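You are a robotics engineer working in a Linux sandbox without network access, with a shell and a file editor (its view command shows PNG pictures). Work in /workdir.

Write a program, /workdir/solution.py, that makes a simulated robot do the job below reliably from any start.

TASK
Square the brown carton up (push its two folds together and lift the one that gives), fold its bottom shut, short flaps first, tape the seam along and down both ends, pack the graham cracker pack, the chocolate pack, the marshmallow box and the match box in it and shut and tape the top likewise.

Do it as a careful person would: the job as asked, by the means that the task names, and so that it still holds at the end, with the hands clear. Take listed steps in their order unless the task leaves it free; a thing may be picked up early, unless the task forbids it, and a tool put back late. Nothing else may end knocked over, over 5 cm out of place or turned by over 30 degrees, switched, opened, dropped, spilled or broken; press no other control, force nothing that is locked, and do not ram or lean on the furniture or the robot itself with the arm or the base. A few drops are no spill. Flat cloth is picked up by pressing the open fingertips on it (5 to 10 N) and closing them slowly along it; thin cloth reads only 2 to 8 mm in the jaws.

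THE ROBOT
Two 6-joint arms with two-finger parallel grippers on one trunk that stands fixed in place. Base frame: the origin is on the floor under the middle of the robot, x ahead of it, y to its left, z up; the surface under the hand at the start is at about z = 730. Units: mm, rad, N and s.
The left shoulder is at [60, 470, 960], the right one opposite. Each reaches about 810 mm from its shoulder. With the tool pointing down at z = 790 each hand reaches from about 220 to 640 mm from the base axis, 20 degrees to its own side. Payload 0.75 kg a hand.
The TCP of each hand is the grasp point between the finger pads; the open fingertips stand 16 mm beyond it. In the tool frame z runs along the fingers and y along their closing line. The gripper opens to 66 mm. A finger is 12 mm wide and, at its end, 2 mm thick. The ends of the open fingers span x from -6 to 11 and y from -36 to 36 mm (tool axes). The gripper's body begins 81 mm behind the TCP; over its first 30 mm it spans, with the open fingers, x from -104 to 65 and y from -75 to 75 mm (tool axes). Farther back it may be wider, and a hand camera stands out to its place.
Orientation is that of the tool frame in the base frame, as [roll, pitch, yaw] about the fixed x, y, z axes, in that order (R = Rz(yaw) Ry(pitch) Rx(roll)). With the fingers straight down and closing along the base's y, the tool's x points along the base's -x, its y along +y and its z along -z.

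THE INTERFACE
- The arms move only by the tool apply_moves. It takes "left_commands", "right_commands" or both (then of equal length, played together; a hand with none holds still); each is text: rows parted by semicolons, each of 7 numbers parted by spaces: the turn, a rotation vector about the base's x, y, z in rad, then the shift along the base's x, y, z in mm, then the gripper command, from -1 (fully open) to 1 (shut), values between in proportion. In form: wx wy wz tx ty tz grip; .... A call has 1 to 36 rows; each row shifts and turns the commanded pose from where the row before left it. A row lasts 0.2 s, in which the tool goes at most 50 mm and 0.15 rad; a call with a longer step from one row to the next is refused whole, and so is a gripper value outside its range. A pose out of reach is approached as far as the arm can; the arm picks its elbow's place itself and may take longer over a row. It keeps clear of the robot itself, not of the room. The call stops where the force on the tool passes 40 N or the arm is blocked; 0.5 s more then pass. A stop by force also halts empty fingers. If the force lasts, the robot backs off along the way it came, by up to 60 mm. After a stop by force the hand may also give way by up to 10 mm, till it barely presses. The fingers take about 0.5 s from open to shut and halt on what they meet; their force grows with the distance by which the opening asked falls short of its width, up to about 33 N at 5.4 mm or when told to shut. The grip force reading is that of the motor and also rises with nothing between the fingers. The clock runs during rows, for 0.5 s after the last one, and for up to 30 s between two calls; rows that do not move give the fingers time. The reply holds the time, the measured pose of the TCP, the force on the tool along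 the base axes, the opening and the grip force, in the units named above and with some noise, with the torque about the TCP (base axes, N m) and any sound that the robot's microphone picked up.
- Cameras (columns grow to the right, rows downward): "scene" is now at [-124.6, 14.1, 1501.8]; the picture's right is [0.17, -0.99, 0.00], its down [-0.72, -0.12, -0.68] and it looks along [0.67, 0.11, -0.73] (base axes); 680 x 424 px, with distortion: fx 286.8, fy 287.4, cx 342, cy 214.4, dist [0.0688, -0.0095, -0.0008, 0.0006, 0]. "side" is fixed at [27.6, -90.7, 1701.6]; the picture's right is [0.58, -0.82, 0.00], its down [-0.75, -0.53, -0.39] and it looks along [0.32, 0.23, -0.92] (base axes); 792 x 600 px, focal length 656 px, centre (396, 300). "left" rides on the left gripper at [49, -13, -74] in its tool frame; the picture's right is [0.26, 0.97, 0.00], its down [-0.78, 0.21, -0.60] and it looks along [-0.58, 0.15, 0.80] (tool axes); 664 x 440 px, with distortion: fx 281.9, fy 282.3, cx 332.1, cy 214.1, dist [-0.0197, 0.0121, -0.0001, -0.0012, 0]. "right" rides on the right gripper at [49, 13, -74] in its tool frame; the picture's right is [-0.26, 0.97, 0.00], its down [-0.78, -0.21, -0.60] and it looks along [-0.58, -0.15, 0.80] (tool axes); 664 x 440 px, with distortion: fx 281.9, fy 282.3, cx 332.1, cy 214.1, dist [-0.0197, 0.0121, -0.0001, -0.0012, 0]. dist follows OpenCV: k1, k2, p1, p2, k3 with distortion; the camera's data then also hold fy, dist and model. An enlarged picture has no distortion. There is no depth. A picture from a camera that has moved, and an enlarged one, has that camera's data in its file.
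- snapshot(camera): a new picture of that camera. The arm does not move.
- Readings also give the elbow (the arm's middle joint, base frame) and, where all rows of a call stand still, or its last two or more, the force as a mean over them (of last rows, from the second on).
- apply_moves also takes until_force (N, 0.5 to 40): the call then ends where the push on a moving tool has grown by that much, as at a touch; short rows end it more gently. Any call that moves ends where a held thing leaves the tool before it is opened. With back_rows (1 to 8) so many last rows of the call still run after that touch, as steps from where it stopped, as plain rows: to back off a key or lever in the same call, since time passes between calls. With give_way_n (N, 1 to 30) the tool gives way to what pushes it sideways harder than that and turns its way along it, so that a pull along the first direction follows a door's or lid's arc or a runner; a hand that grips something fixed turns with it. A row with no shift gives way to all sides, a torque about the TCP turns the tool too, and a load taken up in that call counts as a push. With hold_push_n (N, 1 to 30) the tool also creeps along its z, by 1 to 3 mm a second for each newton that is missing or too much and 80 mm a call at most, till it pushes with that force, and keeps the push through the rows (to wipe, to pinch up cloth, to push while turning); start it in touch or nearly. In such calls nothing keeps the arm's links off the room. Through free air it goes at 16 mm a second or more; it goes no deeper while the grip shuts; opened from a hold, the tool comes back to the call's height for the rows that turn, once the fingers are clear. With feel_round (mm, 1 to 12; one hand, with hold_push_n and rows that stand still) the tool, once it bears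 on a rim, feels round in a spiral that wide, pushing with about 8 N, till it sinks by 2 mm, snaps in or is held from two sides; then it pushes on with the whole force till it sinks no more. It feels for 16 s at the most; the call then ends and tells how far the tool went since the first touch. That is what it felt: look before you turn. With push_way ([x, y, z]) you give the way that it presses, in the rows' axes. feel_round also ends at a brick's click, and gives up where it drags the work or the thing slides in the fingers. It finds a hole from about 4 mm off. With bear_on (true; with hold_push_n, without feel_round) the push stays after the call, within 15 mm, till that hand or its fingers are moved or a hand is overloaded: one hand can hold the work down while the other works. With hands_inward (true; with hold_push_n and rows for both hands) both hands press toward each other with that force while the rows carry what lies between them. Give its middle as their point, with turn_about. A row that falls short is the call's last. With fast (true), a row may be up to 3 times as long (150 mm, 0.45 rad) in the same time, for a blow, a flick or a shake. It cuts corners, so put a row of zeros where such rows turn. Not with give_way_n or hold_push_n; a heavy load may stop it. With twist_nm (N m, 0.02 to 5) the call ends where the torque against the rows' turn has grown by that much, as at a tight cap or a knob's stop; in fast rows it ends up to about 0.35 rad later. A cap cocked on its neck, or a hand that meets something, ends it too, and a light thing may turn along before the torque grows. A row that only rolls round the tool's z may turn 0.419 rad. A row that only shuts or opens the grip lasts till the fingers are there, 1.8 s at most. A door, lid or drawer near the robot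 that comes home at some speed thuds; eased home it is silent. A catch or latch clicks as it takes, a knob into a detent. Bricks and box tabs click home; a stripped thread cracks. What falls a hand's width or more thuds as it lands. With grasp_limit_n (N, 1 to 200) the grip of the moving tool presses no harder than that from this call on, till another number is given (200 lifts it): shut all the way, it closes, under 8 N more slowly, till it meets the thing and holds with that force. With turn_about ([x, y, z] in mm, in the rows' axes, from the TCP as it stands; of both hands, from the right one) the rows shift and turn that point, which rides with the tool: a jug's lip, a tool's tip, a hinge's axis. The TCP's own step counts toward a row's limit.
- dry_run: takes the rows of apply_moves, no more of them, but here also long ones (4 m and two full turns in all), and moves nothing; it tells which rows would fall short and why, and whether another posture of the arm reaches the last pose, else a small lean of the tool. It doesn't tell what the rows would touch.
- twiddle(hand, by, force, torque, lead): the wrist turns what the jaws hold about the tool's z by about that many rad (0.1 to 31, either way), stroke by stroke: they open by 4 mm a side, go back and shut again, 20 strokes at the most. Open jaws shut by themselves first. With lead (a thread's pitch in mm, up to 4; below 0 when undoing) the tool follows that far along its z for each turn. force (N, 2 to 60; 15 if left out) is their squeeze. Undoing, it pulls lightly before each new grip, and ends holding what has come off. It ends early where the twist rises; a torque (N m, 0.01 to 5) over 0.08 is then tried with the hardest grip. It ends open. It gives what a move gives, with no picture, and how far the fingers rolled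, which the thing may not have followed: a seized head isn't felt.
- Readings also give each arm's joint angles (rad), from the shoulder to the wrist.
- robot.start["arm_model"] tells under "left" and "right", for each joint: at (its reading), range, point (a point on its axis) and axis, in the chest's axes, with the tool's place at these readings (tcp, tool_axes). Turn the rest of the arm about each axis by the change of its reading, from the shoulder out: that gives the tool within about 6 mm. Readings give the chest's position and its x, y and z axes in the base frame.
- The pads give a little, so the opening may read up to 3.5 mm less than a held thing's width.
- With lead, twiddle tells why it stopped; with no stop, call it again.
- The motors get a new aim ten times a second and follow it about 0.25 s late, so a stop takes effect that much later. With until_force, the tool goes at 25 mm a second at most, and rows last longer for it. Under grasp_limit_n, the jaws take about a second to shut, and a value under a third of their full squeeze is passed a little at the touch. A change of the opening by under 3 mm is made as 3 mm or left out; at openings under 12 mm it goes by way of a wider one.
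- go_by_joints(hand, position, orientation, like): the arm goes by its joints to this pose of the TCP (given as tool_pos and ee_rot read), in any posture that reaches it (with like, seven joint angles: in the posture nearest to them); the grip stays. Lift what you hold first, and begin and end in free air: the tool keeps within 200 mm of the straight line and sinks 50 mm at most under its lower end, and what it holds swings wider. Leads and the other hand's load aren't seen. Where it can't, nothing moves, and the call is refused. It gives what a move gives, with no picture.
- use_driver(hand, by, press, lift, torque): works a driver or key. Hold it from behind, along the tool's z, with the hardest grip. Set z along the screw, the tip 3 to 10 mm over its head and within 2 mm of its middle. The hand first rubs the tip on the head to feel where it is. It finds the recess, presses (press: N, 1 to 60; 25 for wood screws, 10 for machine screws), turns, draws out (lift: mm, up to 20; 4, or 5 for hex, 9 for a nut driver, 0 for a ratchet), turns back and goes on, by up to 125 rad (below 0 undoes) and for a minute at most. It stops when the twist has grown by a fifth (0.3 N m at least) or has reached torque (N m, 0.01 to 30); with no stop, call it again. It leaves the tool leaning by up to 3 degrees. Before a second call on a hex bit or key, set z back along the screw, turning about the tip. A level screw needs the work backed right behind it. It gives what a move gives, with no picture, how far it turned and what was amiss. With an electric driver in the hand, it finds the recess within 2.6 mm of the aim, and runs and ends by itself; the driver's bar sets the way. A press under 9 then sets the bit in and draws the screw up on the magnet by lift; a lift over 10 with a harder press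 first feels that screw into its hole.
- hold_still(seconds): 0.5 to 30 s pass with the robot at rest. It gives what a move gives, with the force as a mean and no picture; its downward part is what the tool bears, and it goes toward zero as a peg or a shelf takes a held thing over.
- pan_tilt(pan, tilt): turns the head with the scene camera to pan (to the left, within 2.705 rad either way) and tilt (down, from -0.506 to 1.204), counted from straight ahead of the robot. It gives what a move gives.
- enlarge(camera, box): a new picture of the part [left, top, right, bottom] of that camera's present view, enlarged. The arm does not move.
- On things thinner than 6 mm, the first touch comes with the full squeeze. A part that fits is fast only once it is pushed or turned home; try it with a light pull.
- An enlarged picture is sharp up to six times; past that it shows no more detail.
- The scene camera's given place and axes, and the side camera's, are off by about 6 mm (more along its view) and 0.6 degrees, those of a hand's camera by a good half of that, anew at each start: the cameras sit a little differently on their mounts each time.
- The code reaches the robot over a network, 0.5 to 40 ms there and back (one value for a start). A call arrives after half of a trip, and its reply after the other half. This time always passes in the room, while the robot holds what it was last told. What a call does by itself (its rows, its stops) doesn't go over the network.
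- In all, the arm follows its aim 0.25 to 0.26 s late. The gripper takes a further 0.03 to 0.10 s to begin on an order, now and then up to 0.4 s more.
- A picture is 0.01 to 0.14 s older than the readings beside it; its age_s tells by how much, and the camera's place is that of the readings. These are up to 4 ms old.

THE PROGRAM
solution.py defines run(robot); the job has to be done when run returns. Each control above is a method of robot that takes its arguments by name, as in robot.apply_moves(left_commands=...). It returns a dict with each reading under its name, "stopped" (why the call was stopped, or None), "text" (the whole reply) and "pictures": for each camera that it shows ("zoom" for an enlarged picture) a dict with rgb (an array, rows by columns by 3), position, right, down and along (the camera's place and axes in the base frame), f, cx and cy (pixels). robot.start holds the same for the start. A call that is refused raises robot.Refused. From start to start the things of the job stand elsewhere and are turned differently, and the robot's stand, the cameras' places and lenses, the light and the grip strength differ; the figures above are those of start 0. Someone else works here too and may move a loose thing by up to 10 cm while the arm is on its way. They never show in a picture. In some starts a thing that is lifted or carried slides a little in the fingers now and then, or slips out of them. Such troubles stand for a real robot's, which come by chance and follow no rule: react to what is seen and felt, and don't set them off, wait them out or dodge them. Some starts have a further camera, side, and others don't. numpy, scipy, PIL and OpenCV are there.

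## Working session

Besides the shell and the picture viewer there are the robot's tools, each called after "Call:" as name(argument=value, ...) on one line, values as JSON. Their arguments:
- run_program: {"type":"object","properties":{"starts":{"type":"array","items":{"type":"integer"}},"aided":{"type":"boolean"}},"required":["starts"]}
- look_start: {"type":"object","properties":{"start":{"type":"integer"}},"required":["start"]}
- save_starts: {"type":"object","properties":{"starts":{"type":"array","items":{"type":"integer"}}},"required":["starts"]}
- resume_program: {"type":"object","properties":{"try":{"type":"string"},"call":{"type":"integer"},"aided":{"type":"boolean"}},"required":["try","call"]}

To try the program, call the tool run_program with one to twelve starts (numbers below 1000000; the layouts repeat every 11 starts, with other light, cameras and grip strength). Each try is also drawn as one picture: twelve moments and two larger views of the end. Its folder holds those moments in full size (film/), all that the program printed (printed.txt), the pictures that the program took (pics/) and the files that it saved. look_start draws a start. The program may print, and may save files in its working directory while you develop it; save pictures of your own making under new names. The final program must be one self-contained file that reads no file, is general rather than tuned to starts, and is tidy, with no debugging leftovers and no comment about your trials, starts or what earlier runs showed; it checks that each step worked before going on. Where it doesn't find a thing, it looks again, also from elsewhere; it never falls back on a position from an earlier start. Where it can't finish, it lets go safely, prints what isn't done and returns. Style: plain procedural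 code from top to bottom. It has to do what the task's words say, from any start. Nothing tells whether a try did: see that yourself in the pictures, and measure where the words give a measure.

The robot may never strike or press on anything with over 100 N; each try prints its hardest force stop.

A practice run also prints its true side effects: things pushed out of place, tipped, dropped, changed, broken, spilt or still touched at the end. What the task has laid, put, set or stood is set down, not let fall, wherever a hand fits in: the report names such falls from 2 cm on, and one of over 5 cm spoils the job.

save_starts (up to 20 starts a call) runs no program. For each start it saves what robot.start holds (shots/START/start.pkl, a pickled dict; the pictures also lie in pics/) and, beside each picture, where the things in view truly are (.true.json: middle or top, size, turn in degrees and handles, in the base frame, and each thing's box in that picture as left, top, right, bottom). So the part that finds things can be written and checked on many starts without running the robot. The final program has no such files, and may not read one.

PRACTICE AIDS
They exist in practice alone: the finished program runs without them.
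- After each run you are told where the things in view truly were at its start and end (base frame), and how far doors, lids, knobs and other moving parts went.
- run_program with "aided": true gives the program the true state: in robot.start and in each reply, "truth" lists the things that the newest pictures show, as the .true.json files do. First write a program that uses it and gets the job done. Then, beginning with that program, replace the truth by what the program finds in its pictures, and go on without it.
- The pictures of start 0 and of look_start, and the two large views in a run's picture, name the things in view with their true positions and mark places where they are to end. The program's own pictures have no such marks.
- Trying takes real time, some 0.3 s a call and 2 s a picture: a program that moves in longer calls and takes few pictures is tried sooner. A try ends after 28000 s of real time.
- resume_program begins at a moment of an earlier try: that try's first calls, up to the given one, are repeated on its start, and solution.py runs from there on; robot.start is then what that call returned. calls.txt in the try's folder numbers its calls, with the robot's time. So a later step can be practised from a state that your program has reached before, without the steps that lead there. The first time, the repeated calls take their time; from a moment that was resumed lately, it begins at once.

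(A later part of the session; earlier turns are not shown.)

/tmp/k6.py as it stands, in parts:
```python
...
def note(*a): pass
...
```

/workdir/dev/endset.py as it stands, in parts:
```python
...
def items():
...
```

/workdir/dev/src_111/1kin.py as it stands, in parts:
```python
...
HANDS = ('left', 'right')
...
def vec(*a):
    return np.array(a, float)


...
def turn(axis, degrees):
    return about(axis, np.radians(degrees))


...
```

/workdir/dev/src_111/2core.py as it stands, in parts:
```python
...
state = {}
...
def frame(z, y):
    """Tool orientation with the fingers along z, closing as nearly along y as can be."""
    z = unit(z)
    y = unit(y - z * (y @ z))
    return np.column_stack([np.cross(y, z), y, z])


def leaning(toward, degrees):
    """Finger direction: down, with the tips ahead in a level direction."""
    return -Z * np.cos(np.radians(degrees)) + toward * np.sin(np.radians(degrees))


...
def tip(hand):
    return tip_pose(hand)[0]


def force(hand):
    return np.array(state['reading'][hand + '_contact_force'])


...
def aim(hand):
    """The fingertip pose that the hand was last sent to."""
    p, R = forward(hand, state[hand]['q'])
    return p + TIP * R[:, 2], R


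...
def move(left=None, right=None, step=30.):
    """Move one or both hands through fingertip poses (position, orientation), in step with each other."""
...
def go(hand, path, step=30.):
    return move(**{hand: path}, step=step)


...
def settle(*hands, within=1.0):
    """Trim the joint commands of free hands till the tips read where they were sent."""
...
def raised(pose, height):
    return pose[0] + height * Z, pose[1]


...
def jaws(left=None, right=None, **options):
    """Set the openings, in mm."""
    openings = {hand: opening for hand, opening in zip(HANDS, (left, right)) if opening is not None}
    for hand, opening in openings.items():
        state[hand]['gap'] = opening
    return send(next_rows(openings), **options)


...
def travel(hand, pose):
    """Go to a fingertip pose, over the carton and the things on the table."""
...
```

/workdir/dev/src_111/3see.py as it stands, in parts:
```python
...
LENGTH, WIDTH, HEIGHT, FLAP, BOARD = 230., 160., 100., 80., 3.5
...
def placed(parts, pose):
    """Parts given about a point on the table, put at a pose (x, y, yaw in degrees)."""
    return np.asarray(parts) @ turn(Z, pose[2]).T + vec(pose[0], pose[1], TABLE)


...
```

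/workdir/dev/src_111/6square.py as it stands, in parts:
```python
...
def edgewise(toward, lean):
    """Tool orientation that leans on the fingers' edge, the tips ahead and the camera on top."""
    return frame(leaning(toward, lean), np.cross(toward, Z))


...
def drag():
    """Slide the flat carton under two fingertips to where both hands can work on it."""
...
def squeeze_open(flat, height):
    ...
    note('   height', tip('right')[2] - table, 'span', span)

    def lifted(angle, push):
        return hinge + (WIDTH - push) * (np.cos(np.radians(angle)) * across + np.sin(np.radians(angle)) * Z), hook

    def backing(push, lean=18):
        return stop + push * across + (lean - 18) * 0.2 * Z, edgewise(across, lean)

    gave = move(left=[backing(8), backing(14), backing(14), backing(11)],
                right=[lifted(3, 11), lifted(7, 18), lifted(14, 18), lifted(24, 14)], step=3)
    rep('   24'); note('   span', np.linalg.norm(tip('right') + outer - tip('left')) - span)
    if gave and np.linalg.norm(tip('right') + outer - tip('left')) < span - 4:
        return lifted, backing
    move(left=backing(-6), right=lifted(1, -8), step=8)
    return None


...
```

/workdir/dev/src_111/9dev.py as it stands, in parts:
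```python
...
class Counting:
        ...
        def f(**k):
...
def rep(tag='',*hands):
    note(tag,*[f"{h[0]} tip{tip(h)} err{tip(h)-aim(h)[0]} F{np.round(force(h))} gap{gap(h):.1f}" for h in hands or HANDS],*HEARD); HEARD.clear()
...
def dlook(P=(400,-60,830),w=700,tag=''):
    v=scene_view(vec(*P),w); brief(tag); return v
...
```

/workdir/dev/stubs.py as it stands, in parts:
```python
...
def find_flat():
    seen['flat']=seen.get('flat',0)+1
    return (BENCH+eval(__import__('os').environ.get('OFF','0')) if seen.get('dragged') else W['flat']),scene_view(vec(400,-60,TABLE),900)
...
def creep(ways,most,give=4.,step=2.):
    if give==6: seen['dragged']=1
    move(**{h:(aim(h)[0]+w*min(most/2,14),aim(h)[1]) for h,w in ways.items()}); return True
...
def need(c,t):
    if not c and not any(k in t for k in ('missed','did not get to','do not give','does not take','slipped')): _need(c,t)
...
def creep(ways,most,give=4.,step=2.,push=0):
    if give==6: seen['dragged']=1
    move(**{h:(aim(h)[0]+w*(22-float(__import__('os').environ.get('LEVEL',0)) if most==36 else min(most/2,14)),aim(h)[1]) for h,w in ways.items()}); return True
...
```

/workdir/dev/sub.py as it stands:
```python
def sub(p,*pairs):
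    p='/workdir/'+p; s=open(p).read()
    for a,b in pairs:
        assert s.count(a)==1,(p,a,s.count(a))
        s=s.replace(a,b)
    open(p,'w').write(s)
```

View /workdir/pics/m.png

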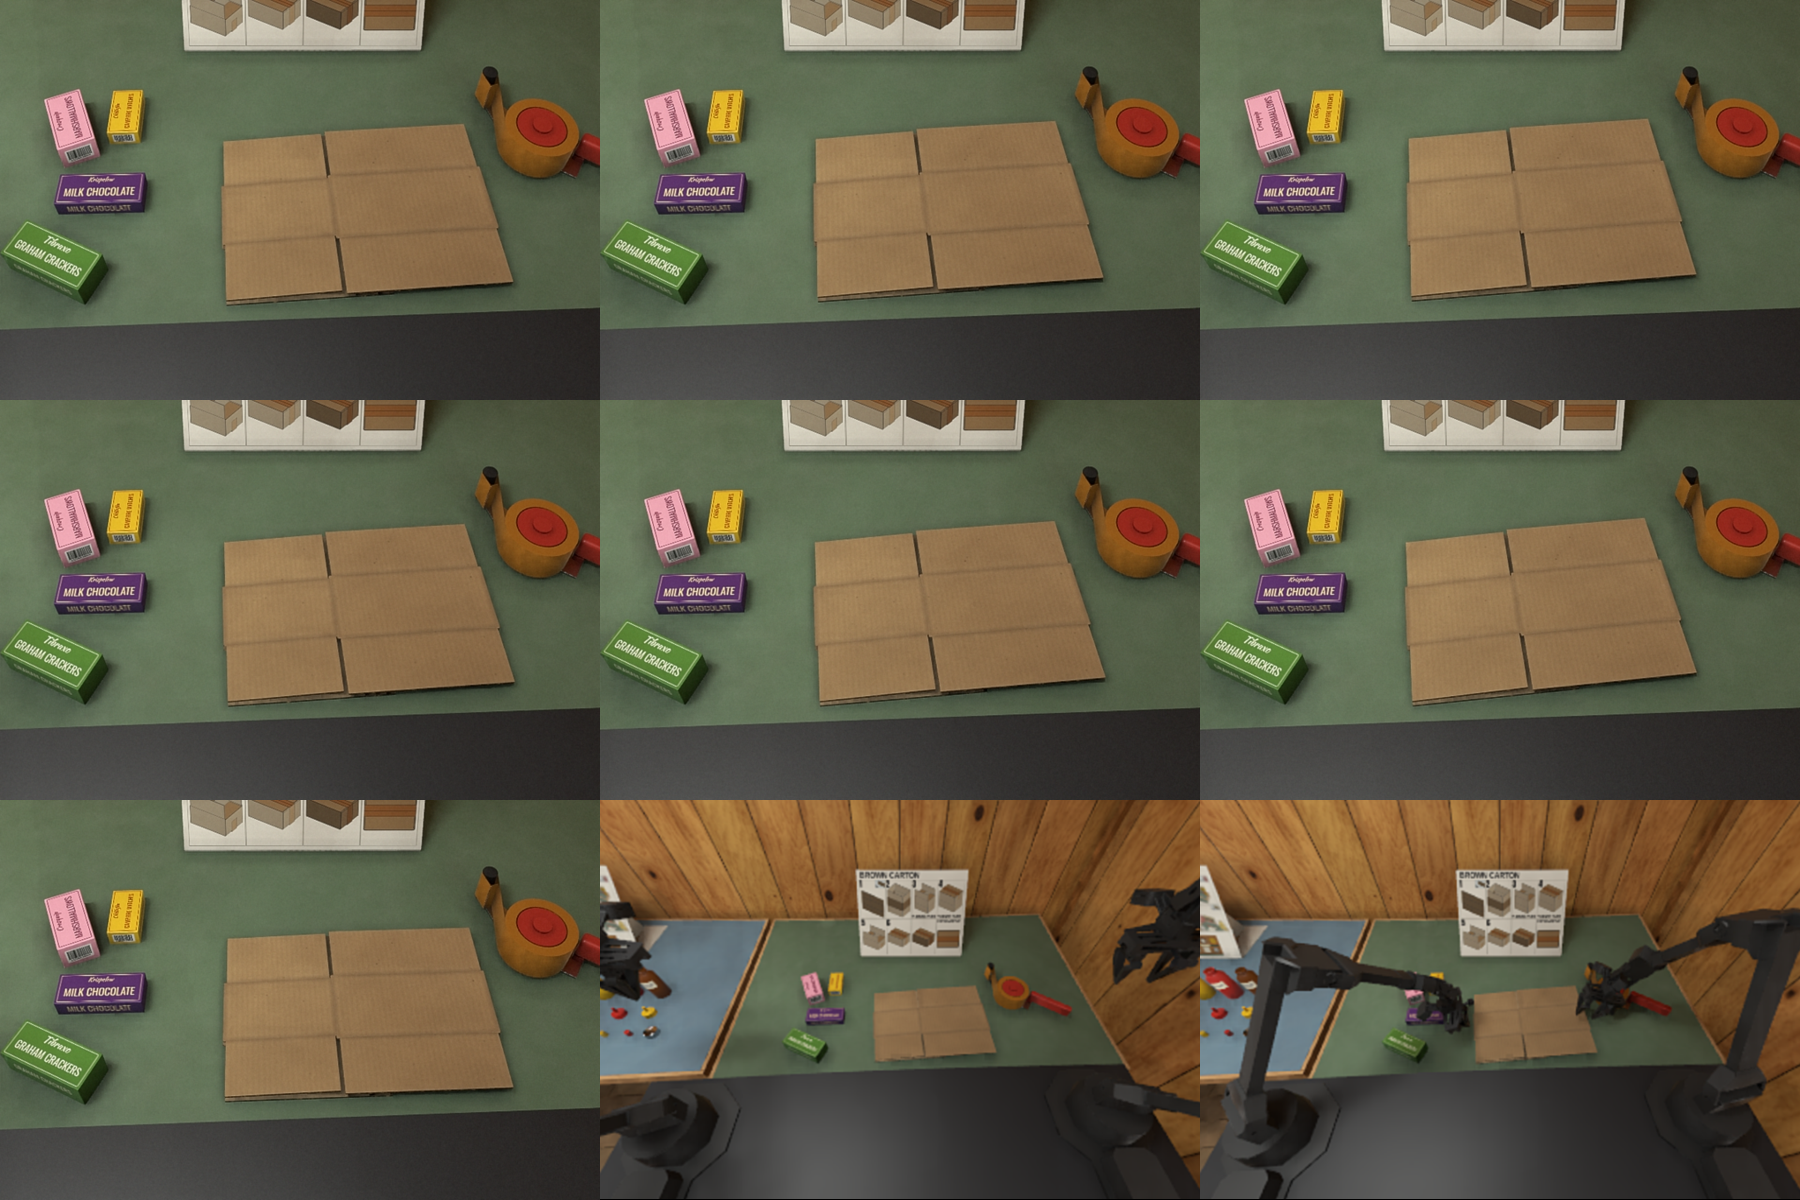

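```bash
cd /workdir; cat dev/build.py; cat > dev/x_sq.py <<'E'
def DRAG():
    state['flat']=drag()
E
python3 dev/build.py -r 112_start4 make_room -x dev/x_sq.py DRAG
```

```text
#!/usr/bin/env python3
# build.py [-r RUN CHECKPOINT] [-x extra.py] [-k] step step ...
import sys,glob,pickle,base64,zlib,py_compile,os
os.chdir('/workdir'); a=sys.argv[1:]; res='None'; extra=''; bye=True
while a and a[0][0]=='-':
    if a[0]=='-r':
        run=glob.glob(f'runs/{a[1]}*')[0]; b=open(f'{run}/cp_{a[2]}.pkl','rb').read(); res=repr(base64.b64encode(zlib.compress(b)).decode()); print('resume',run[5:],'call',pickle.loads(b)[0]); a=a[3:]
    elif a[0]=='-x': extra+=open(a[1]).read(); a=a[2:]
    elif a[0]=='-k': bye=False; a=a[1:]
if len(a)==1 and ':' in a[0]:
    allsteps=open('dev/steps.txt').read().split(); i,j=a[0].split(':'); a=allsteps[allsteps.index(i) if i else 0:allsteps.index(j)+1 if j else None]
open('solution.py','w').write(''.join(open(f).read() for f in sorted(glob.glob('src/*.py')))+extra+f'\nSTEPS={a!r}\nBYE={bye}\nRESUME={res}\n')
py_compile.compile('solution.py',doraise=True)
resume 112_start4 call 242
```

Call:
resume_program(try="112_start4", call=242, aided=true)

```text
start 4: the program ran to its end; ended at 351 s after 20 calls; force stops 0; side effects: none; picture: runs/113_start4/film.png
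truly, at the start (base frame, mm): brown carton middle [400.0, -4.0, 732.0], turned -88.0 degrees; graham cracker pack middle [306.0, 280.0, 750.0], turned -117.0 degrees; brown carton inside top [355.0, -5.0, 813.0], turned -88.0 degrees; chocolate pack middle [407.0, 206.0, 743.0], turned -97.0 degrees; marshmallow box middle [530.0, 290.0, 751.0], turned 20.0 degrees; match box middle [576.0, 170.0, 743.0], turned 37.0 degrees; brown carton left bottom flap middle [311.0, 28.0, 738.0], turned to 0.0 degrees (shut 90.0, open 0.0); brown carton front bottom flap middle [309.0, -7.0, 732.0], turned to 0.0 degrees (shut 90.0, open 0.0); brown carton left wall middle [399.0, 31.0, 738.0], turned to 2.0 degrees (shut 90.0, open 0.0); brown carton back bottom flap middle [315.0, -167.0, 741.0], turned to 0.0 degrees (shut 90.0, open 0.0); brown carton back wall middle [406.0, -163.0, 741.0], turned to 178.0 degrees (shut 90.0, open 0.0); brown carton left top flap middle [486.0, 35.0, 738.0], turned to 0.0 degrees (shut 90.0, open 0.0); brown carton front top flap middle [491.0, 0.0, 732.0], turned to 0.0 degrees (shut 90.0, open 0.0); brown carton back top flap middle [498.0, -160.0, 741.0], turned to 0.0 degrees (shut 90.0, open 0.0)
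truly, at the end (base frame, mm): brown carton middle [382.0, -58.0, 732.0], turned -88.0 degrees; graham cracker pack middle [306.0, 280.0, 750.0], turned -117.0 degrees; brown carton inside top [337.0, -59.0, 813.0], turned -88.0 degrees; chocolate pack middle [415.0, 234.0, 743.0], turned -90.0 degrees; marshmallow box middle [529.0, 295.0, 751.0], turned 21.0 degrees; match box middle [556.0, 214.0, 743.0], turned 0.0 degrees; red tape gun middle [465.0, -460.0, 759.0], turned 55.0 degrees; brown carton right bottom flap middle [300.0, -255.0, 735.0], turned to -0.0 degrees (shut 90.0, open 0.0); brown carton back bottom flap middle [295.0, -220.0, 741.0], turned to 0.0 degrees (shut 90.0, open 0.0); brown carton right wall middle [387.0, -253.0, 735.0], turned to 2.0 degrees (shut 90.0, open 0.0)
truly, parts that move: brown carton left bottom flap turns from 90 (shut) to 0 (open) degrees: 0 at the start, 0 to 0 on the way, 0 at the end; brown carton front bottom flap turns from 90 (shut) to 0 (open) degrees: 0 at the start, 0 to 0 on the way, 0 at the end; brown carton left wall turns from 90 (shut) to 0 (open) degrees: 2 at the start, 2 to 2 on the way, 2 at the end; brown carton back bottom flap turns from 90 (shut) to 0 (open) degrees: 0 at the start, 0 to 0 on the way, 0 at the end; brown carton back wall turns from 90 (shut) to 0 (open) degrees: 178 at the start, 178 to 178 on the way, 178 at the end; brown carton left top flap turns from 90 (shut) to 0 (open) degrees: 0 at the start, 0 to 0 on the way, 0 at the end; brown carton front top flap turns from 90 (shut) to 0 (open) degrees: 0 at the start, 0 to 0 on the way, 0 at the end; brown carton back top flap turns from 90 (shut) to 0 (open) degrees: 0 at the start, 0 to 0 on the way, 0 at the end
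```

```bash
cd /workdir; cat >> dev/x_sq.py <<'E'
def SQ(height=10, left_up=0, llean=18, rlean=25, lift=1, most=34):
    flat=find_flat()[0]
    across = turn(Z, flat[2]) @ X
    stop, fold = placed(-21 * X, flat), placed((LENGTH + WIDTH + 16) * X, flat)
    hook = frame(leaning(-across, rlean), -across)
    outer = -33 * hook[:, 1]
    ready = {'left': (stop + 10 * Z, edgewise(across, llean)), 'right': (fold - outer + 10 * Z, hook)}
    jaws(0, 66)
    for hand in HANDS:
        travel(hand, raised(ready[hand], 90))
    move(**ready, step=20)
    settle(*HANDS)
    need(creep({hand: -Z for hand in HANDS}, 26), 'the fingers do not find the table')
    rep('   table')
    table = tip('right')[2]
    if left_up: go('left',(aim('left')[0]*vec(1,1,0)+(tip('left')[2]+left_up-3)*Z,aim('left')[1]))
    go('right', ((fold - outer) * vec(1, 1, 0) + (table + height) * Z, hook), step=5)
    settle('right', within=0.5)
    need(creep({'right': -across}, 62, step=2.5), 'the fingers do not find the folds')
    rep('   folds')
    stop, hinge, span = aim('left')[0], tip('right') - WIDTH * across - 5.6 * Z, np.linalg.norm(tip('right') + outer - tip('left'))
    note('   height', tip('right')[2] - table, 'span', span)
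    def lifted(angle, push):
        return hinge + (WIDTH - push) * (np.cos(np.radians(angle)) * across + np.sin(np.radians(angle)) * Z), hook
    def backing(push):
        return stop + push * across, edgewise(across, llean)
    for k in range(1,12):
        ang=2+lift*k*0.7
        ok=move(left=backing(1.8*k),right=lifted(ang,5+1.8*k),step=5)
        s=np.linalg.norm(tip('right') + outer - tip('left'))-span
        note('  k',k,'Fl',np.round(force('left')),'Fr',np.round(force('right')),'lz %.1f rz %.1f'%(tip('left')[2],tip('right')[2]-table),'span %.1f'%s,ok)
        if not ok or force('right')@-across<-most or s<-1.5: break
    dlook((380,-100,740),500)
E
python3 dev/build.py -r 113_start4 DRAG -x dev/x_sq.py SQ
```

```text
resume 113_start4 call 261
```

Call:
resume_program(try="113_start4", call=261, aided=true)

```text
start 4: the program ran to its end; ended at 395 s after 51 calls; force stops 1, the hardest at 40 N; side effects: campfire box is still touched; picture: runs/114_start4/film.png
truly, at the start (base frame, mm): brown carton middle [400.0, -4.0, 732.0], turned -88.0 degrees; graham cracker pack middle [306.0, 280.0, 750.0], turned -117.0 degrees; brown carton inside top [355.0, -5.0, 813.0], turned -88.0 degrees; chocolate pack middle [407.0, 206.0, 743.0], turned -97.0 degrees; marshmallow box middle [530.0, 290.0, 751.0], turned 20.0 degrees; match box middle [576.0, 170.0, 743.0], turned 37.0 degrees; brown carton left bottom flap middle [311.0, 28.0, 738.0], turned to 0.0 degrees (shut 90.0, open 0.0); brown carton front bottom flap middle [309.0, -7.0, 732.0], turned to 0.0 degrees (shut 90.0, open 0.0); brown carton left wall middle [399.0, 31.0, 738.0], turned to 2.0 degrees (shut 90.0, open 0.0); brown carton back bottom flap middle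 [315.0, -167.0, 741.0], turned to 0.0 degrees (shut 90.0, open 0.0); brown carton back wall middle [406.0, -163.0, 741.0], turned to 178.0 degrees (shut 90.0, open 0.0); brown carton left top flap middle [486.0, 35.0, 738.0], turned to 0.0 degrees (shut 90.0, open 0.0); brown carton front top flap middle [491.0, 0.0, 732.0], turned to 0.0 degrees (shut 90.0, open 0.0); brown carton back top flap middle [498.0, -160.0, 741.0], turned to 0.0 degrees (shut 90.0, open 0.0)
truly, at the end (base frame, mm): brown carton middle [387.0, -45.0, 732.0], turned -88.0 degrees; graham cracker pack middle [306.0, 280.0, 750.0], turned -117.0 degrees; brown carton inside top [342.0, -47.0, 813.0], turned -88.0 degrees; chocolate pack middle [415.0, 234.0, 743.0], turned -90.0 degrees; marshmallow box middle [529.0, 295.0, 751.0], turned 21.0 degrees; match box middle [556.0, 214.0, 743.0], turned 0.0 degrees; brown carton left wall middle [386.0, -10.0, 738.0], turned to 2.0 degrees (shut 90.0, open 0.0); brown carton back wall middle [393.0, -205.0, 741.0], turned to 178.0 degrees (shut 90.0, open 0.0); brown carton right bottom flap middle [307.0, -243.0, 735.0], turned to -0.0 degrees (shut 90.0, open 0.0); brown carton left top flap middle [473.0, -7.0, 738.0], turned to 0.0 degrees (shut 90.0, open 0.0); brown carton left bottom flap middle [298.0, -13.0, 738.0], turned to 0.0 degrees (shut 90.0, open 0.0); brown carton back bottom flap middle [301.0, -208.0, 741.0], turned to 0.0 degrees (shut 90.0, open 0.0); brown carton back top flap middle [484.0, -202.0, 741.0], turned to 0.0 degrees (shut 90.0, open 0.0); brown carton front top flap middle [478.0, -42.0, 732.0], turned to 0.0 degrees (shut 90.0, open 0.0); brown carton front bottom flap middle [296.0, -48.0, 732.0], turned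 to 0.0 degrees (shut 90.0, open 0.0); red tape gun middle [465.0, -460.0, 759.0], turned 55.0 degrees
truly, parts that move: brown carton left bottom flap turns from 90 (shut) to 0 (open) degrees: 0 at the start, 0 to 0 on the way, 0 at the end; brown carton front bottom flap turns from 90 (shut) to 0 (open) degrees: 0 at the start, 0 to 0 on the way, 0 at the end; brown carton left wall turns from 90 (shut) to 0 (open) degrees: 2 at the start, 2 to 5.6 on the way, 2 at the end; brown carton back bottom flap turns from 90 (shut) to 0 (open) degrees: 0 at the start, 0 to 0 on the way, 0 at the end; brown carton back wall turns from 90 (shut) to 0 (open) degrees: 178 at the start, 174.4 to 178 on the way, 178 at the end; brown carton left top flap turns from 90 (shut) to 0 (open) degrees: 0 at the start, 0 to 0 on the way, 0 at the end; brown carton front top flap turns from 90 (shut) to 0 (open) degrees: 0 at the start, 0 to 0 on the way, 0 at the end; brown carton back top flap turns from 90 (shut) to 0 (open) degrees: 0 at the start, 0 to 0 on the way, 0 at the end
```

```bash
cd /workdir; cat $(ls -d runs/*_start4 | tail -1)/log.txt | cut -c1-200
```

```text
== SQ call 261 t 348.3
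   table l tip[385.4  76.  729.3] err[ 3.4 -2.2  5.3] F[-5.  6. 11.] gap0.0 r tip[ 394.  -317.7  743.8] err[3.8 1.1 5.8] F[-8. -7. 20.] gap65.5
   folds l tip[385.8  75.8 729.4] err[ 3.8 -2.4  5.4] F[-5.  6. 12.] gap0.0 r tip[ 391.  -289.9  751.5] err[ 1.5 -6.1 -2.3] F[-6. -7.  3.] gap66.1
   height 7.7 span 395.7
  k 1 Fl [-5. 10. 10.] Fr [-6. -9.  4.] lz 729.4 rz 7.9 span 0.1 True
  k 2 Fl [-6. 12. 11.] Fr [  1. -10.  -4.] lz 729.4 rz 9.3 span -0.4 True
  k 3 Fl [-7. 14. 12.] Fr [  0. -13.  -3.] lz 729.3 rz 9.7 span -0.4 True
  k 4 Fl [-10.  18.  16.] Fr [ -1. -15.  -4.] lz 729.3 rz 10.8 span -0.3 True
  k 5 Fl [-12.  20.  17.] Fr [ -1. -15.  -4.] lz 729.2 rz 12.9 span -0.6 True
  k 6 Fl [-12.  23.  19.] Fr [ -1. -15.  -4.] lz 729.2 rz 14.0 span -0.4 True
  k 7 Fl [-14.  24.  20.] Fr [ -2. -19.  -3.] lz 728.9 rz 14.8 span -0.5 True
  k 8 Fl [-14.  28.  20.] Fr [ -0. -21.  -3.] lz 729.2 rz 15.7 span -0.6 True
   STOP stopped in row 1 (left hand): the force on the tool passed its limit at 40 N (the readings are from after the stop); the commanded pose is now the measured one [[-0.79, 0.74, 1.58, -0.36, 0.64
  k 9 Fl [ 1. -1.  4.] Fr [1. 0. 0.] lz 729.5 rz 17.4 span 0.9 False
   T  C[387, -45, 732] yaw-88 tilt0 lw=2
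== end call 311 t 391.8
```

```bash
cd /workdir; python3 - <<'E'
import sys; sys.path.insert(0,'dev')
from sub import sub
sub('dev/x_sq.py',("lift=1, most=34):","lift=1, most=34, lp=1.8, rp=1.8, lz=0, lx=0):"),
 ("return stop + push * across, edgewise(across, llean)","return stop + push * (across+lz*Z+lx*X), edgewise(across, llean)"),
 ("ok=move(left=backing(1.8*k),right=lifted(ang,5+1.8*k),step=5)","ok=move(left=backing(lp*k),right=lifted(ang,5+rp*k),step=5)"),
 ("'lz %.1f rz %.1f'%(tip('left')[2],tip('right')[2]-table)","'l',tip('left'),'rz %.1f'%(tip('right')[2]-table)"),
 ("range(1,12)","range(1,14)"))
E
python3 dev/build.py -r 113_start4 DRAG -x dev/x_sq.py 'SQ(lp=0.5,rp=3,lz=0.3)'
```

```text
resume 113_start4 call 261
```

Call:
resume_program(try="113_start4", call=261)

```text
start 4: the program ran to its end; ended at 395 s after 51 calls; force stops 0; side effects: campfire box is still touched; campfire box right is still touched; campfire box left is still touched; picture: runs/115_start4/film.png
truly, at the start (base frame, mm): brown carton middle [400.0, -4.0, 732.0], turned -88.0 degrees; graham cracker pack middle [306.0, 280.0, 750.0], turned -117.0 degrees; brown carton inside top [355.0, -5.0, 813.0], turned -88.0 degrees; chocolate pack middle [407.0, 206.0, 743.0], turned -97.0 degrees; marshmallow box middle [530.0, 290.0, 751.0], turned 20.0 degrees; match box middle [576.0, 170.0, 743.0], turned 37.0 degrees; brown carton left bottom flap middle [311.0, 28.0, 738.0], turned to 0.0 degrees (shut 90.0, open 0.0); brown carton front bottom flap middle [309.0, -7.0, 732.0], turned to 0.0 degrees (shut 90.0, open 0.0); brown carton left wall middle [399.0, 31.0, 738.0], turned to 2.0 degrees (shut 90.0, open 0.0); brown carton back bottom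 flap middle [315.0, -167.0, 741.0], turned to 0.0 degrees (shut 90.0, open 0.0); brown carton back wall middle [406.0, -163.0, 741.0], turned to 178.0 degrees (shut 90.0, open 0.0); brown carton left top flap middle [486.0, 35.0, 738.0], turned to 0.0 degrees (shut 90.0, open 0.0); brown carton front top flap middle [491.0, 0.0, 732.0], turned to 0.0 degrees (shut 90.0, open 0.0); brown carton back top flap middle [498.0, -160.0, 741.0], turned to 0.0 degrees (shut 90.0, open 0.0)
truly, at the end (base frame, mm): brown carton middle [391.0, -37.0, 732.0], turned -88.0 degrees; graham cracker pack middle [306.0, 280.0, 750.0], turned -117.0 degrees; brown carton inside top [346.0, -39.0, 813.0], turned -88.0 degrees; chocolate pack middle [415.0, 234.0, 743.0], turned -90.0 degrees; marshmallow box middle [529.0, 295.0, 751.0], turned 21.0 degrees; match box middle [556.0, 214.0, 743.0], turned 0.0 degrees; brown carton left wall middle [389.0, -2.0, 745.0], turned to 6.5 degrees (shut 90.0, open 0.0); brown carton back wall middle [397.0, -196.0, 754.0], turned to 173.5 degrees (shut 90.0, open 0.0); brown carton right bottom flap middle [311.0, -235.0, 741.0], turned to -0.0 degrees (shut 90.0, open 0.0); brown carton left bottom flap middle [302.0, -5.0, 745.0], turned to 0.0 degrees (shut 90.0, open 0.0); brown carton left top flap middle [477.0, 2.0, 745.0], turned to 0.0 degrees (shut 90.0, open 0.0); brown carton back top flap middle [488.0, -193.0, 754.0], turned to 0.0 degrees (shut 90.0, open 0.0); brown carton back bottom flap middle [306.0, -200.0, 754.0], turned to 0.0 degrees (shut 90.0, open 0.0); brown carton front bottom flap middle [299.0, -41.0, 732.0], turned to 0.0 degrees (shut 90.0, open 0.0); brown carton front top flap middle [482.0, -34.0, 732.0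], turned to 0.0 degrees (shut 90.0, open 0.0); red tape gun middle [465.0, -460.0, 759.0], turned 55.0 degrees
truly, parts that move: brown carton left bottom flap turns from 90 (shut) to 0 (open) degrees: 0 at the start, 0 to 0 on the way, 0 at the end; brown carton front bottom flap turns from 90 (shut) to 0 (open) degrees: 0 at the start, 0 to 0 on the way, 0 at the end; brown carton left wall turns from 90 (shut) to 0 (open) degrees: 2 at the start, 2 to 6.5 on the way, 6.5 at the end; brown carton back bottom flap turns from 90 (shut) to 0 (open) degrees: 0 at the start, 0 to 0 on the way, 0 at the end; brown carton back wall turns from 90 (shut) to 0 (open) degrees: 178 at the start, 173.5 to 178 on the way, 173.5 at the end; brown carton left top flap turns from 90 (shut) to 0 (open) degrees: 0 at the start, 0 to 0 on the way, 0 at the end; brown carton front top flap turns from 90 (shut) to 0 (open) degrees: 0 at the start, 0 to 0 on the way, 0 at the end; brown carton back top flap turns from 90 (shut) to 0 (open) degrees: 0 at the start, 0 to 0 on the way, 0 at the end
```

```bash
cd /workdir; cat $(ls -d runs/*_start4 | tail -1)/log.txt | cut -c1-200
```

```text
== SQ(lp=0.5,rp=3,lz=0.3) call 261 t 348.3
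   table l tip[382.6  75.8 729.3] err[ 0.4 -2.1  5.3] F[-5.  8. 11.] gap0.0 r tip[ 391.8 -320.9  743.5] err[ 1.9 -1.7  5.5] F[-15. -10.  25.] gap65.5
   folds l tip[383.   75.3 729.5] err[ 0.8 -2.6  5.5] F[-6.  8. 14.] gap0.0 r tip[ 391.  -290.7  750.6] err[ 1.8 -4.  -2.9] F[-2. -6.  2.] gap66.1
   height 7.1 span 396.0
  k 1 Fl [-4. 10. 15.] Fr [ -5. -10.   3.] l [383.1  75.4 729.5] rz 6.7 span -0.2 True
  k 2 Fl [-6.  8. 13.] Fr [ -1. -10.  -4.] l [383.   75.4 729.4] rz 7.2 span -0.5 True
  k 3 Fl [-6. 11. 14.] Fr [  2. -15.  -4.] l [383.1  75.6 729.3] rz 8.9 span -0.4 True
  k 4 Fl [-5. 11. 17.] Fr [  1. -17.  -3.] l [383.5  76.3 729.2] rz 9.2 span -0.5 True
  k 5 Fl [-6. 14. 16.] Fr [ -1. -19.  -3.] l [383.9  77.4 729.4] rz 10.2 span -0.3 True
  k 6 Fl [-8. 17. 17.] Fr [ -0. -21.  -4.] l [384.7  78.7 729.4] rz 11.4 span -0.5 True
  k 7 Fl [-7. 17. 17.] Fr [ -2. -22.  -4.] l [385.1  79.4 729.4] rz 12.6 span -0.6 True
  k 8 Fl [-8. 17. 20.] Fr [ -1. -25.  -2.] l [385.6  80.1 729.1] rz 14.3 span -0.9 True
  k 9 Fl [-7. 19. 21.] Fr [ -2. -28.  -2.] l [386.3  81.  729.2] rz 15.0 span -0.8 True
  k 10 Fl [-9. 20. 18.] Fr [  0. -28.  -3.] l [386.7  82.  729.3] rz 15.7 span -0.7 True
  k 11 Fl [-9. 21. 18.] Fr [  0. -30.  -2.] l [387.1  82.5 729.3] rz 16.0 span -0.7 True
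  k 12 Fl [-8. 23. 19.] Fr [ -1. -31.  -2.] l [387.7  82.7 729.2] rz 16.9 span -0.8 True
  k 13 Fl [-8. 24. 17.] Fr [ -1. -31.  -2.] l [387.9  82.9 729.2] rz 17.6 span -0.7 True
   T  
== end call 311 t 392.0
```

```bash
cd /workdir; python3 - <<'E'
import sys; sys.path.insert(0,'dev')
from sub import sub
sub('src/6square.py',("""    gave = move(left=[backing(8), backing(14), backing(14), backing(11)],
                right=[lifted(3, 11), lifted(7, 18), lifted(14, 18), lifted(24, 14)], step=3)""",
"""    gave = move(left=[raised(backing(4), 1), raised(backing(8), 2), raised(backing(9), 2), backing(11)],
                right=[lifted(3, 14), lifted(7.5, 25), lifted(14.5, 23), lifted(24, 14)], step=3)"""))
E
cat >> dev/x_sq.py <<'E'
def ROWWISE():
    global play
    _p=play
    def play(planned,tries=3):
        if 'squeeze_open' in [f.name for f in traceback.extract_stack()][-3:-2] and len(planned)==2 and len(planned['left'])>18:
            for k in range(0,len(planned['left']),2):
                ok=_p({h:p[k:k+2] for h,p in planned.items()},tries)
                note('  k',k,'Fl',np.round(force('left')),round(np.linalg.norm(force('left'))),'Fr',np.round(force('right')),round(np.linalg.norm(force('right'))),'l',tip('left'),'r',tip('right'))
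                if not ok: return False
            return True
        return _p(planned,tries)
E
python3 dev/build.py -r 113_start4 DRAG -x dev/x_sq.py ROWWISE square
```

```text
resume 113_start4 call 261
```

Call:
resume_program(try="113_start4", call=261)

```text
start 4: the program ran to its end; ended at 436 s after 61 calls; force stops 0; side effects: none; picture: runs/116_start4/film.png
truly, at the start (base frame, mm): brown carton middle [400.0, -4.0, 732.0], turned -88.0 degrees; graham cracker pack middle [306.0, 280.0, 750.0], turned -117.0 degrees; brown carton inside top [355.0, -5.0, 813.0], turned -88.0 degrees; chocolate pack middle [407.0, 206.0, 743.0], turned -97.0 degrees; marshmallow box middle [530.0, 290.0, 751.0], turned 20.0 degrees; match box middle [576.0, 170.0, 743.0], turned 37.0 degrees; brown carton left bottom flap middle [311.0, 28.0, 738.0], turned to 0.0 degrees (shut 90.0, open 0.0); brown carton front bottom flap middle [309.0, -7.0, 732.0], turned to 0.0 degrees (shut 90.0, open 0.0); brown carton left wall middle [399.0, 31.0, 738.0], turned to 2.0 degrees (shut 90.0, open 0.0); brown carton back bottom flap middle [315.0, -167.0, 741.0], turned to 0.0 degrees (shut 90.0, open 0.0); brown carton back wall middle [406.0, -163.0, 741.0], turned to 178.0 degrees (shut 90.0, open 0.0); brown carton left top flap middle [486.0, 35.0, 738.0], turned to 0.0 degrees (shut 90.0, open 0.0); brown carton front top flap middle [491.0, 0.0, 732.0], turned to 0.0 degrees (shut 90.0, open 0.0); brown carton back top flap middle [498.0, -160.0, 741.0], turned to 0.0 degrees (shut 90.0, open 0.0)
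truly, at the end (base frame, mm): brown carton middle [385.0, -44.0, 732.0], turned -89.0 degrees; graham cracker pack middle [306.0, 280.0, 750.0], turned -117.0 degrees; brown carton inside top [340.0, -45.0, 813.0], turned -89.0 degrees; chocolate pack middle [415.0, 234.0, 743.0], turned -90.0 degrees; marshmallow box middle [529.0, 295.0, 751.0], turned 21.0 degrees; match box middle [556.0, 214.0, 743.0], turned 0.0 degrees; red tape gun middle [465.0, -460.0, 759.0], turned 55.0 degrees; brown carton right bottom flap middle [300.0, -159.0, 814.0], turned to -0.0 degrees (shut 90.0, open 0.0)
truly, parts that move: brown carton left bottom flap turns from 90 (shut) to 0 (open) degrees: 0 at the start, 0 to 0 on the way, 0 at the end; brown carton front bottom flap turns from 90 (shut) to 0 (open) degrees: 0 at the start, 0 to 0.5 on the way, 0.5 at the end; brown carton left wall turns from 90 (shut) to 0 (open) degrees: 2 at the start, 2 to 135 on the way, 92.5 at the end; brown carton back bottom flap turns from 90 (shut) to 0 (open) degrees: 0 at the start, 0 to 0 on the way, 0 at the end; brown carton back wall turns from 90 (shut) to 0 (open) degrees: 178 at the start, 45 to 178 on the way, 87.5 at the end; brown carton left top flap turns from 90 (shut) to 0 (open) degrees: 0 at the start, 0 to 0 on the way, 0 at the end; brown carton front top flap turns from 90 (shut) to 0 (open) degrees: 0 at the start, 0 to 0 on the way, 0 at the end; brown carton back top flap turns from 90 (shut) to 0 (open) degrees: 0 at the start, 0 to 0 on the way, 0 at the end
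```

```bash
cd /workdir; cat $(ls -d runs/*_start4 | tail -1)/log.txt | cut -c1-200
```

```text
== ROWWISE call 261 t 348.3
== square call 261 t 348.3
   flat [382.6  56.9 -88.9] [378.   56.9 -88.   -1.    0. ]
   table l tip[384.5  76.8 729.3] err[ 2.3 -1.1  5.3] F[-6.  9. 13.] gap0.0 r tip[ 395.6 -320.2  743.6] err[ 5.6 -1.1  5.6] F[-8. -6. 21.] gap65.1
   folds l tip[385.2  76.1 729.5] err[ 3.  -1.7  5.5] F[-7.  8. 14.] gap0.0 r tip[ 390.7 -289.4  752. ] err[ 1.4 -5.2 -1.6] F[-5. -8.  3.] gap66.1
   height 8.4 span 395.5
  k 0 Fl [-5. 10. 12.] 17 Fr [ -6. -13.   6.] 16 l [385.3  76.6 729.5] r [ 393.3 -288.6  751.7]
  k 2 Fl [-6. 12. 13.] 19 Fr [ -5. -16.   6.] 18 l [385.2  77.1 729.3] r [ 394.5 -288.3  751.6]
  k 4 Fl [-8. 17. 14.] 24 Fr [  0. -19.  -3.] 19 l [385.2  77.6 729.3] r [ 394.3 -287.5  752. ]
  k 6 Fl [-9. 20. 16.] 27 Fr [ -0. -21.  -4.] 22 l [385.5  78.  729.4] r [ 395.9 -287.2  755.3]
  k 8 Fl [-9. 20. 17.] 28 Fr [ -1. -25.  -3.] 25 l [385.8  78.4 729.3] r [ 396.1 -286.5  759.1]
  k 10 Fl [-10.  21.  18.] 29 Fr [ -2. -25.  -3.] 25 l [385.9  78.4 729.3] r [ 396.7 -286.   763.9]
  k 12 Fl [-9. 22. 19.] 31 Fr [ -3. -26.  -2.] 26 l [386.   78.4 729.3] r [ 396.8 -285.3  768.4]
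  k 14 Fl [-10.  22.  16.] 29 Fr [ -2. -25.  -1.] 25 l [386.   78.5 729.3] r [ 397.9 -284.1  776.2]
  k 16 Fl [-10.  23.  18.] 31 Fr [ -0. -23.  -1.] 23 l [385.9  78.2 729.1] r [ 398.3 -282.6  783.9]
  k 18 Fl [-12.  25.  20.] 34 Fr [ -1. -20.  -2.] 20 l [385.9  78.2 729.1] r [ 398.1 -281.2  790.1]
  k 20 Fl [-13.  27.  22.] 38 Fr [ -1. -17.   0.] 17 l [386.2  78.  729.1] r [ 397.9 -279.7  796.1]
  k 22 Fl [-9. 24. 20.] 33 Fr [ -0. -14.  -1.] 15 l [386.8  77.9 729.2] r [ 396.8 -277.6  803.3]
  k 24 Fl [-10.  24.  20.] 33 Fr [ -0. -13.  -1.] 13 l [387.2  77.5 729.2] r [ 396.5 -277.1  805.8]
   24 l tip[387.2  77.5 729.2] err[ 4.8 10.6  5.2] F[-10.  24.  20.] gap0.0 r tip[ 396.5 -277.1  805.8] err[  6.4 -14.3   0. ] F[ -0. -13.  -1.] gap66.1
   span -5.9
   90 l tip[390.5  77.4 730.1] err[8.2 4.6 2.7] F[ 0.  7. 10.] gap0.0 r tip[ 393.2 -127.2  907.7] err[ 5.6  2.2 18.3] F[-1. -4. 15.] gap64.4
   135 l tip[380.1 246.8 943.4] err[ 1.2 -1.  -0.6] F[-0.  1. -3.] gap0.0 r tip[388.  -16.9 861.9] err[ 2.7 -0.1 10.5] F[-4. -7. 10.] gap65.5
   tube scene [386.4  73.1 -88.7  91.8] [0.8 1.9 0.3 0.7] 219 365 true [378.   56.9 -88.   -1.    0. ]
== end call 321 t 432.1
```

```bash
cd /workdir; python3 - <<'E'
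import sys; sys.path.insert(0,'dev')
from sub import sub
sub('src/6square.py',("""    gave = move(left=[raised(backing(4), 1), raised(backing(8), 2), raised(backing(9), 2), backing(11)],
                right=[lifted(3, 14), lifted(7.5, 25), lifted(14.5, 23), lifted(24, 14)], step=3)""",
"""    gave = move(left=[raised(backing(push), 1) for push in (4, 7, 7, 6)],
                right=[lifted(3, 14), lifted(7.5, 26), lifted(14.5, 24), lifted(24, 17)], step=3)"""))
E
python3 dev/build.py -r 113_start4 DRAG -x dev/x_sq.py ROWWISE square
```

```text
resume 113_start4 call 261
```

Call:
resume_program(try="113_start4", call=261)

```text
start 4: the program ran to its end; ended at 435 s after 60 calls; force stops 0; side effects: none; picture: runs/117_start4/film.png
truly, at the start (base frame, mm): brown carton middle [400.0, -4.0, 732.0], turned -88.0 degrees; graham cracker pack middle [306.0, 280.0, 750.0], turned -117.0 degrees; brown carton inside top [355.0, -5.0, 813.0], turned -88.0 degrees; chocolate pack middle [407.0, 206.0, 743.0], turned -97.0 degrees; marshmallow box middle [530.0, 290.0, 751.0], turned 20.0 degrees; match box middle [576.0, 170.0, 743.0], turned 37.0 degrees; brown carton left bottom flap middle [311.0, 28.0, 738.0], turned to 0.0 degrees (shut 90.0, open 0.0); brown carton front bottom flap middle [309.0, -7.0, 732.0], turned to 0.0 degrees (shut 90.0, open 0.0); brown carton left wall middle [399.0, 31.0, 738.0], turned to 2.0 degrees (shut 90.0, open 0.0); brown carton back bottom flap middle [315.0, -167.0, 741.0], turned to 0.0 degrees (shut 90.0, open 0.0); brown carton back wall middle [406.0, -163.0, 741.0], turned to 178.0 degrees (shut 90.0, open 0.0); brown carton left top flap middle [486.0, 35.0, 738.0], turned to 0.0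 degrees (shut 90.0, open 0.0); brown carton front top flap middle [491.0, 0.0, 732.0], turned to 0.0 degrees (shut 90.0, open 0.0); brown carton back top flap middle [498.0, -160.0, 741.0], turned to 0.0 degrees (shut 90.0, open 0.0)
truly, at the end (base frame, mm): brown carton middle [385.0, -42.0, 732.0], turned -89.0 degrees; graham cracker pack middle [306.0, 280.0, 750.0], turned -117.0 degrees; brown carton inside top [340.0, -42.0, 813.0], turned -89.0 degrees; chocolate pack middle [415.0, 234.0, 743.0], turned -90.0 degrees; marshmallow box middle [529.0, 295.0, 751.0], turned 21.0 degrees; match box middle [556.0, 214.0, 743.0], turned 0.0 degrees; red tape gun middle [465.0, -460.0, 759.0], turned 55.0 degrees; brown carton right bottom flap middle [299.0, -156.0, 813.0], turned to -0.0 degrees (shut 90.0, open 0.0)
truly, parts that move: brown carton left bottom flap turns from 90 (shut) to 0 (open) degrees: 0 at the start, 0 to 0 on the way, 0 at the end; brown carton front bottom flap turns from 90 (shut) to 0 (open) degrees: 0 at the start, 0 to 0.3 on the way, 0.3 at the end; brown carton left wall turns from 90 (shut) to 0 (open) degrees: 2 at the start, 2 to 135 on the way, 92.5 at the end; brown carton back bottom flap turns from 90 (shut) to 0 (open) degrees: 0 at the start, 0 to 0 on the way, 0 at the end; brown carton back wall turns from 90 (shut) to 0 (open) degrees: 178 at the start, 45 to 178 on the way, 87.5 at the end; brown carton left top flap turns from 90 (shut) to 0 (open) degrees: 0 at the start, 0 to 0 on the way, 0 at the end; brown carton front top flap turns from 90 (shut) to 0 (open) degrees: 0 at the start, 0 to 0 on the way, 0 at the end; brown carton back top flap turns from 90 (shut) to 0 (open) degrees: 0 at the start, 0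 to 0 on the way, 0 at the end
```

```bash
cd /workdir; cat $(ls -d runs/*_start4 | tail -1)/log.txt | cut -c1-200;  grep -E "SLIP|REST|BACK|fit |pinch|tow|hang|there|laid|TROUBLE|STOP|FAILED" runs/112_start6/log.txt | cut -c1-230 | head -50
```

```text
== ROWWISE call 261 t 348.3
== square call 261 t 348.3
   flat [382.6  56.9 -88.9] [378.   56.9 -88.   -1.    0. ]
   table l tip[384.7  76.3 729.1] err[ 2.5 -1.6  5.1] F[-6.  8. 12.] gap0.0 r tip[ 391.1 -319.9  743.4] err[ 1.2 -0.8  5.4] F[-16. -12.  28.] gap65.5
   folds l tip[385.5  75.9 729.3] err[ 3.3 -2.   5.3] F[-5.  8. 11.] gap0.0 r tip[ 390.1 -289.9  751.5] err[ 0.8 -5.8 -1.9] F[-4. -8.  6.] gap66.1
   height 8.1 span 395.8
  k 0 Fl [-5. 10. 14.] 18 Fr [ -7. -15.   8.] 18 l [385.6  76.  729.1] r [ 392.6 -289.1  751.3]
  k 2 Fl [-8. 15. 14.] 22 Fr [ -2. -16.  -4.] 17 l [385.9  76.4 729.2] r [ 394.3 -288.5  751.6]
  k 4 Fl [-8. 18. 15.] 25 Fr [ -3. -21.  -3.] 21 l [386.5  77.1 729.3] r [ 394.  -287.6  752.7]
  k 6 Fl [-10.  22.  18.] 30 Fr [  0. -24.  -4.] 24 l [387.2  78.1 729.2] r [ 394.5 -286.8  755. ]
  k 8 Fl [-10.  22.  18.] 30 Fr [ -2. -25.  -4.] 26 l [387.6  78.5 729.2] r [ 394.8 -286.2  760.5]
  k 10 Fl [-10.  22.  18.] 30 Fr [ -2. -25.  -3.] 25 l [387.7  78.6 729.2] r [ 395.7 -285.2  764.8]
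  k 12 Fl [-10.  23.  17.] 30 Fr [ -1. -26.  -2.] 26 l [388.1  78.4 729.2] r [ 396.7 -284.6  771. ]
  k 14 Fl [-9. 20. 16.] 27 Fr [ -1. -24.  -1.] 24 l [388.1  78.5 729.2] r [ 397.1 -283.3  777.3]
  k 16 Fl [-5. 17. 15.] 23 Fr [ -1. -24.  -0.] 24 l [388.1  78.5 729.2] r [ 397.1 -281.8  784.9]
  k 18 Fl [ 1. 10. 14.] 17 Fr [ -2. -22.   0.] 22 l [388.1  78.6 729.2] r [ 397.2 -280.3  790. ]
  k 20 Fl [ 2.  8. 10.] 13 Fr [ -2. -20.   0.] 20 l [388.2  78.8 729.2] r [ 396.9 -278.4  796.5]
  k 22 Fl [3. 8. 6.] 10 Fr [  1. -17.   1.] 17 l [388.2  78.9 729.3] r [ 396.4 -275.8  804.2]
   24 l tip[388.2  78.9 729.3] err[5.9 7.  4.3] F[3. 8. 6.] gap0.0 r tip[ 396.4 -275.8  804.2] err[  6.9 -15.2   0.1] F[  1. -17.   1.] gap66.1
   span -6.3
   90 l tip[390.4  78.4 730.2] err[8.1 5.5 2.8] F[-1. 10. 10.] gap0.0 r tip[ 393.  -127.3  907.8] err[ 6.   2.7 18.9] F[-1. -4. 17.] gap64.4
   135 l tip[380.1 248.4 944.5] err[1.3 0.5 0.5] F[ 0. -0. -3.] gap0.0 r tip[388.3 -15.5 862. ] err[ 3.5  1.8 11.1] F[-5. -8. 10.] gap65.5
   tube scene [387.3  76.  -89.2  91.4] [0.7 2.1 0.2 0.8] 223 364 true [378.   56.9 -88.   -1.    0. ]
== end call 320 t 431.5
   pinched r tip[ 317.5 -101.9  961.9] err[-0.2  0.   1.9] F[-0. -1. -1.] gap2.4
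SLIP in sight_gun row 4 of 7
   TROUBLE Trouble('the tape gun is not in the hand as it should be')
   REST None call 319
   TROUBLE Trouble('the tape gun lies where it cannot be slid') need:126 < shove_gun:893 < <lambda>:1525
   fit [8.3 7.7 9.3 8.4 8.4 8.1] [ 649.1 -298.   780.6  111.3  -23.9  -92.5] ([659.0, -334.0, 779.0], 106.0, 90, [685.0, -424.0, 762.0]) call 330
   fit [7.7 8.2 9.6 9.7 5.8 8.8] [ 652.3 -291.9  782.8 -253.5  -22.   -91.7] ([659.0, -334.0, 779.0], 106.0, 90, [685.0, -424.0, 762.0]) call 336
   tow [ 637.6 -225.8  863. ] tool [ 50.1 -43.2 -75. ]
   pinch r tip[ 642.3 -227.5  864.1] err[ 4.7 -1.7  1. ] F[-7. -4. -0.] gap21.8 thud
   there r tip[ 389.3 -368.   859.9] err[ 1.6 -8.9 -2.4] F[12. -2. -0.] gap20.1
   TROUBLE Trouble('the tape gun is not in sight') find_gun:835 < shove_gun:890 < <lambda>:1525
   fit [ 7.3  6.9 10.7 10.6  6.3  8.7] [ 489.8 -404.3  779.7  116.9  -25.3  -93.2] ([496.0, -435.0, 779.0], 116.0, 90, [538.0, -519.0, 762.0]) call 360
   fit [6.2 6.1 9.9 9.9 5.9 7.9] [ 483.4 -399.6  788.1  116.7  -26.8  -92. ] ([496.0, -435.0, 779.0], 116.0, 90, [538.0, -519.0, 762.0]) call 366
   hang [ 552.9 -539.9  736. ] tool [  -0.    0. -100.]
   pinch r tip[ 551.7 -539.9  734. ] err[-1.2  0.  -2. ] F[-2.  0.  3.] gap33.8
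   there r tip[ 450.8 -442.9 1050. ] err[ 0.8 -2.9 -5. ] F[-6. -1. -7.] gap33.8
   laid r tip[ 418.9 -547.7  817. ] err[ 3.7 -1.8  1.8] F[-2.  4.  2.] gap33.7
   BACK [ 506.9 -424.8  -39.9] call 420 t 728.3
SLIP in lift_gun row 52 of 74
   TROUBLE Trouble('the tape gun slipped')
   REST None call 452
   TROUBLE Trouble('the tape gun is not in sight') find_gun:835 < shove_gun:890 < <lambda>:1525
   fit [4.7 4.7 5.  4.7 3.1 4.5] [ 463.  -233.8  783.4  141.6  -39.6  -88.3] ([520.0, -200.0, 757.0], 108.0, 176, [532.0, -294.0, 751.0]) call 463
   fit [4.9 5.2 4.6 4.3 4.4 4.7] [ 518.  -159.2  757.2  107.3   -1.7  177.6] ([520.0, -200.0, 757.0], 108.0, 176, [532.0, -294.0, 751.0]) call 469
   hang [ 541.8 -321.8  736. ] tool [  -0.    0. -100.]
   pinch r tip[ 543.3 -321.6  736.4] err[1.4 0.2 0.4] F[-3. -0.  3.] gap22.1
   there r tip[ 453.5 -442.1 1046.8] err[ 3.5 -2.1 -8.2] F[ 7.  2. -2.] gap21.9
   laid r tip[ 415.5 -557.4  783.7] err[ 4.3 -3.9 -1.1] F[-3.  3.  2.] gap21.8
   BACK [ 509.1 -424.4  -39.5] call 526 t 895.1
SLIP in lift_gun row 63 of 74
   TROUBLE Trouble('the tape gun slipped')
   REST None call 560
   TROUBLE Trouble('the tape gun is not in sight') find_gun:835 < shove_gun:890 < <lambda>:1525
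   fit [7.1 5.1 7.1 6.  4.3 5.6] [ 592.8 -202.2  754.9 -237.5    0.9    0.1] ([614.0, -231.0, 759.0], 124.0, 0, [681.0, -299.0, 759.0]) call 571
   fit [6.5 5.1 5.2 4.3 4.4 4.6] [ 590.2 -201.8  753.4  123.6    4.1   -2.1] ([614.0, -231.0, 759.0], 124.0, 0, [681.0, -299.0, 759.0]) call 577
   tow [ 668.9 -265.2  753.2] tool [ 25.9  51.3 -81.9]
   pinch r tip[ 671.9 -263.5  755.5] err[3.  1.7 2.2] F[-5. -2.  3.] gap33.8 thud
   there r tip[ 433.5 -389.   762.3] err[14.9 -5.6  9.2] F[ 9. -3.  3.] gap38.9
   BACK [ 508.4 -425.7  -39.4] call 626 t 1052.7
SLIP in sight_gun row 5 of 7
   TROUBLE Trouble('the tape gun is not in the hand as it should be')
   REST None call 667
   TROUBLE Trouble('the tape gun is not in sight') find_gun:835 < shove_gun:890 < <lambda>:1525
   fit [4.2 6.2 3.7 3.6 4.  5.1] [ 629.8 -409.1  757.4 -273.2   -3.   179.7] ([618.0, -446.0, 757.0], 86.0, 176, [595.0, -538.0, 751.0]) call 678
   fit [3.5 5.3 2.9 1.9 1.9 2.7] [ 623.  -408.3  756.4 -273.5   -1.3  181.4] ([612.0, -447.0, 757.0], 86.0, 176, [587.0, -539.0, 751.0]) call 684
   hang [ 587.7 -568.9  736. ] tool [   0.    0. -100.]
   pinch r tip[ 588.  -568.3  735.3] err[ 0.3  0.6 -0.7] F[-5.  2.  2.] gap22.3 thud
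   there r tip[ 453.4 -441.  1048.5] err[ 3.4 -1.  -6.5] F[-4.  0. -7.] gap21.9
   laid r tip[ 418.2 -556.   784.6] err[ 7.  -2.5 -0.1] F[-3.  3.  3.] gap21.8
   BACK [ 507.4 -425.3  -39.8] call 732 t 1228.3
```

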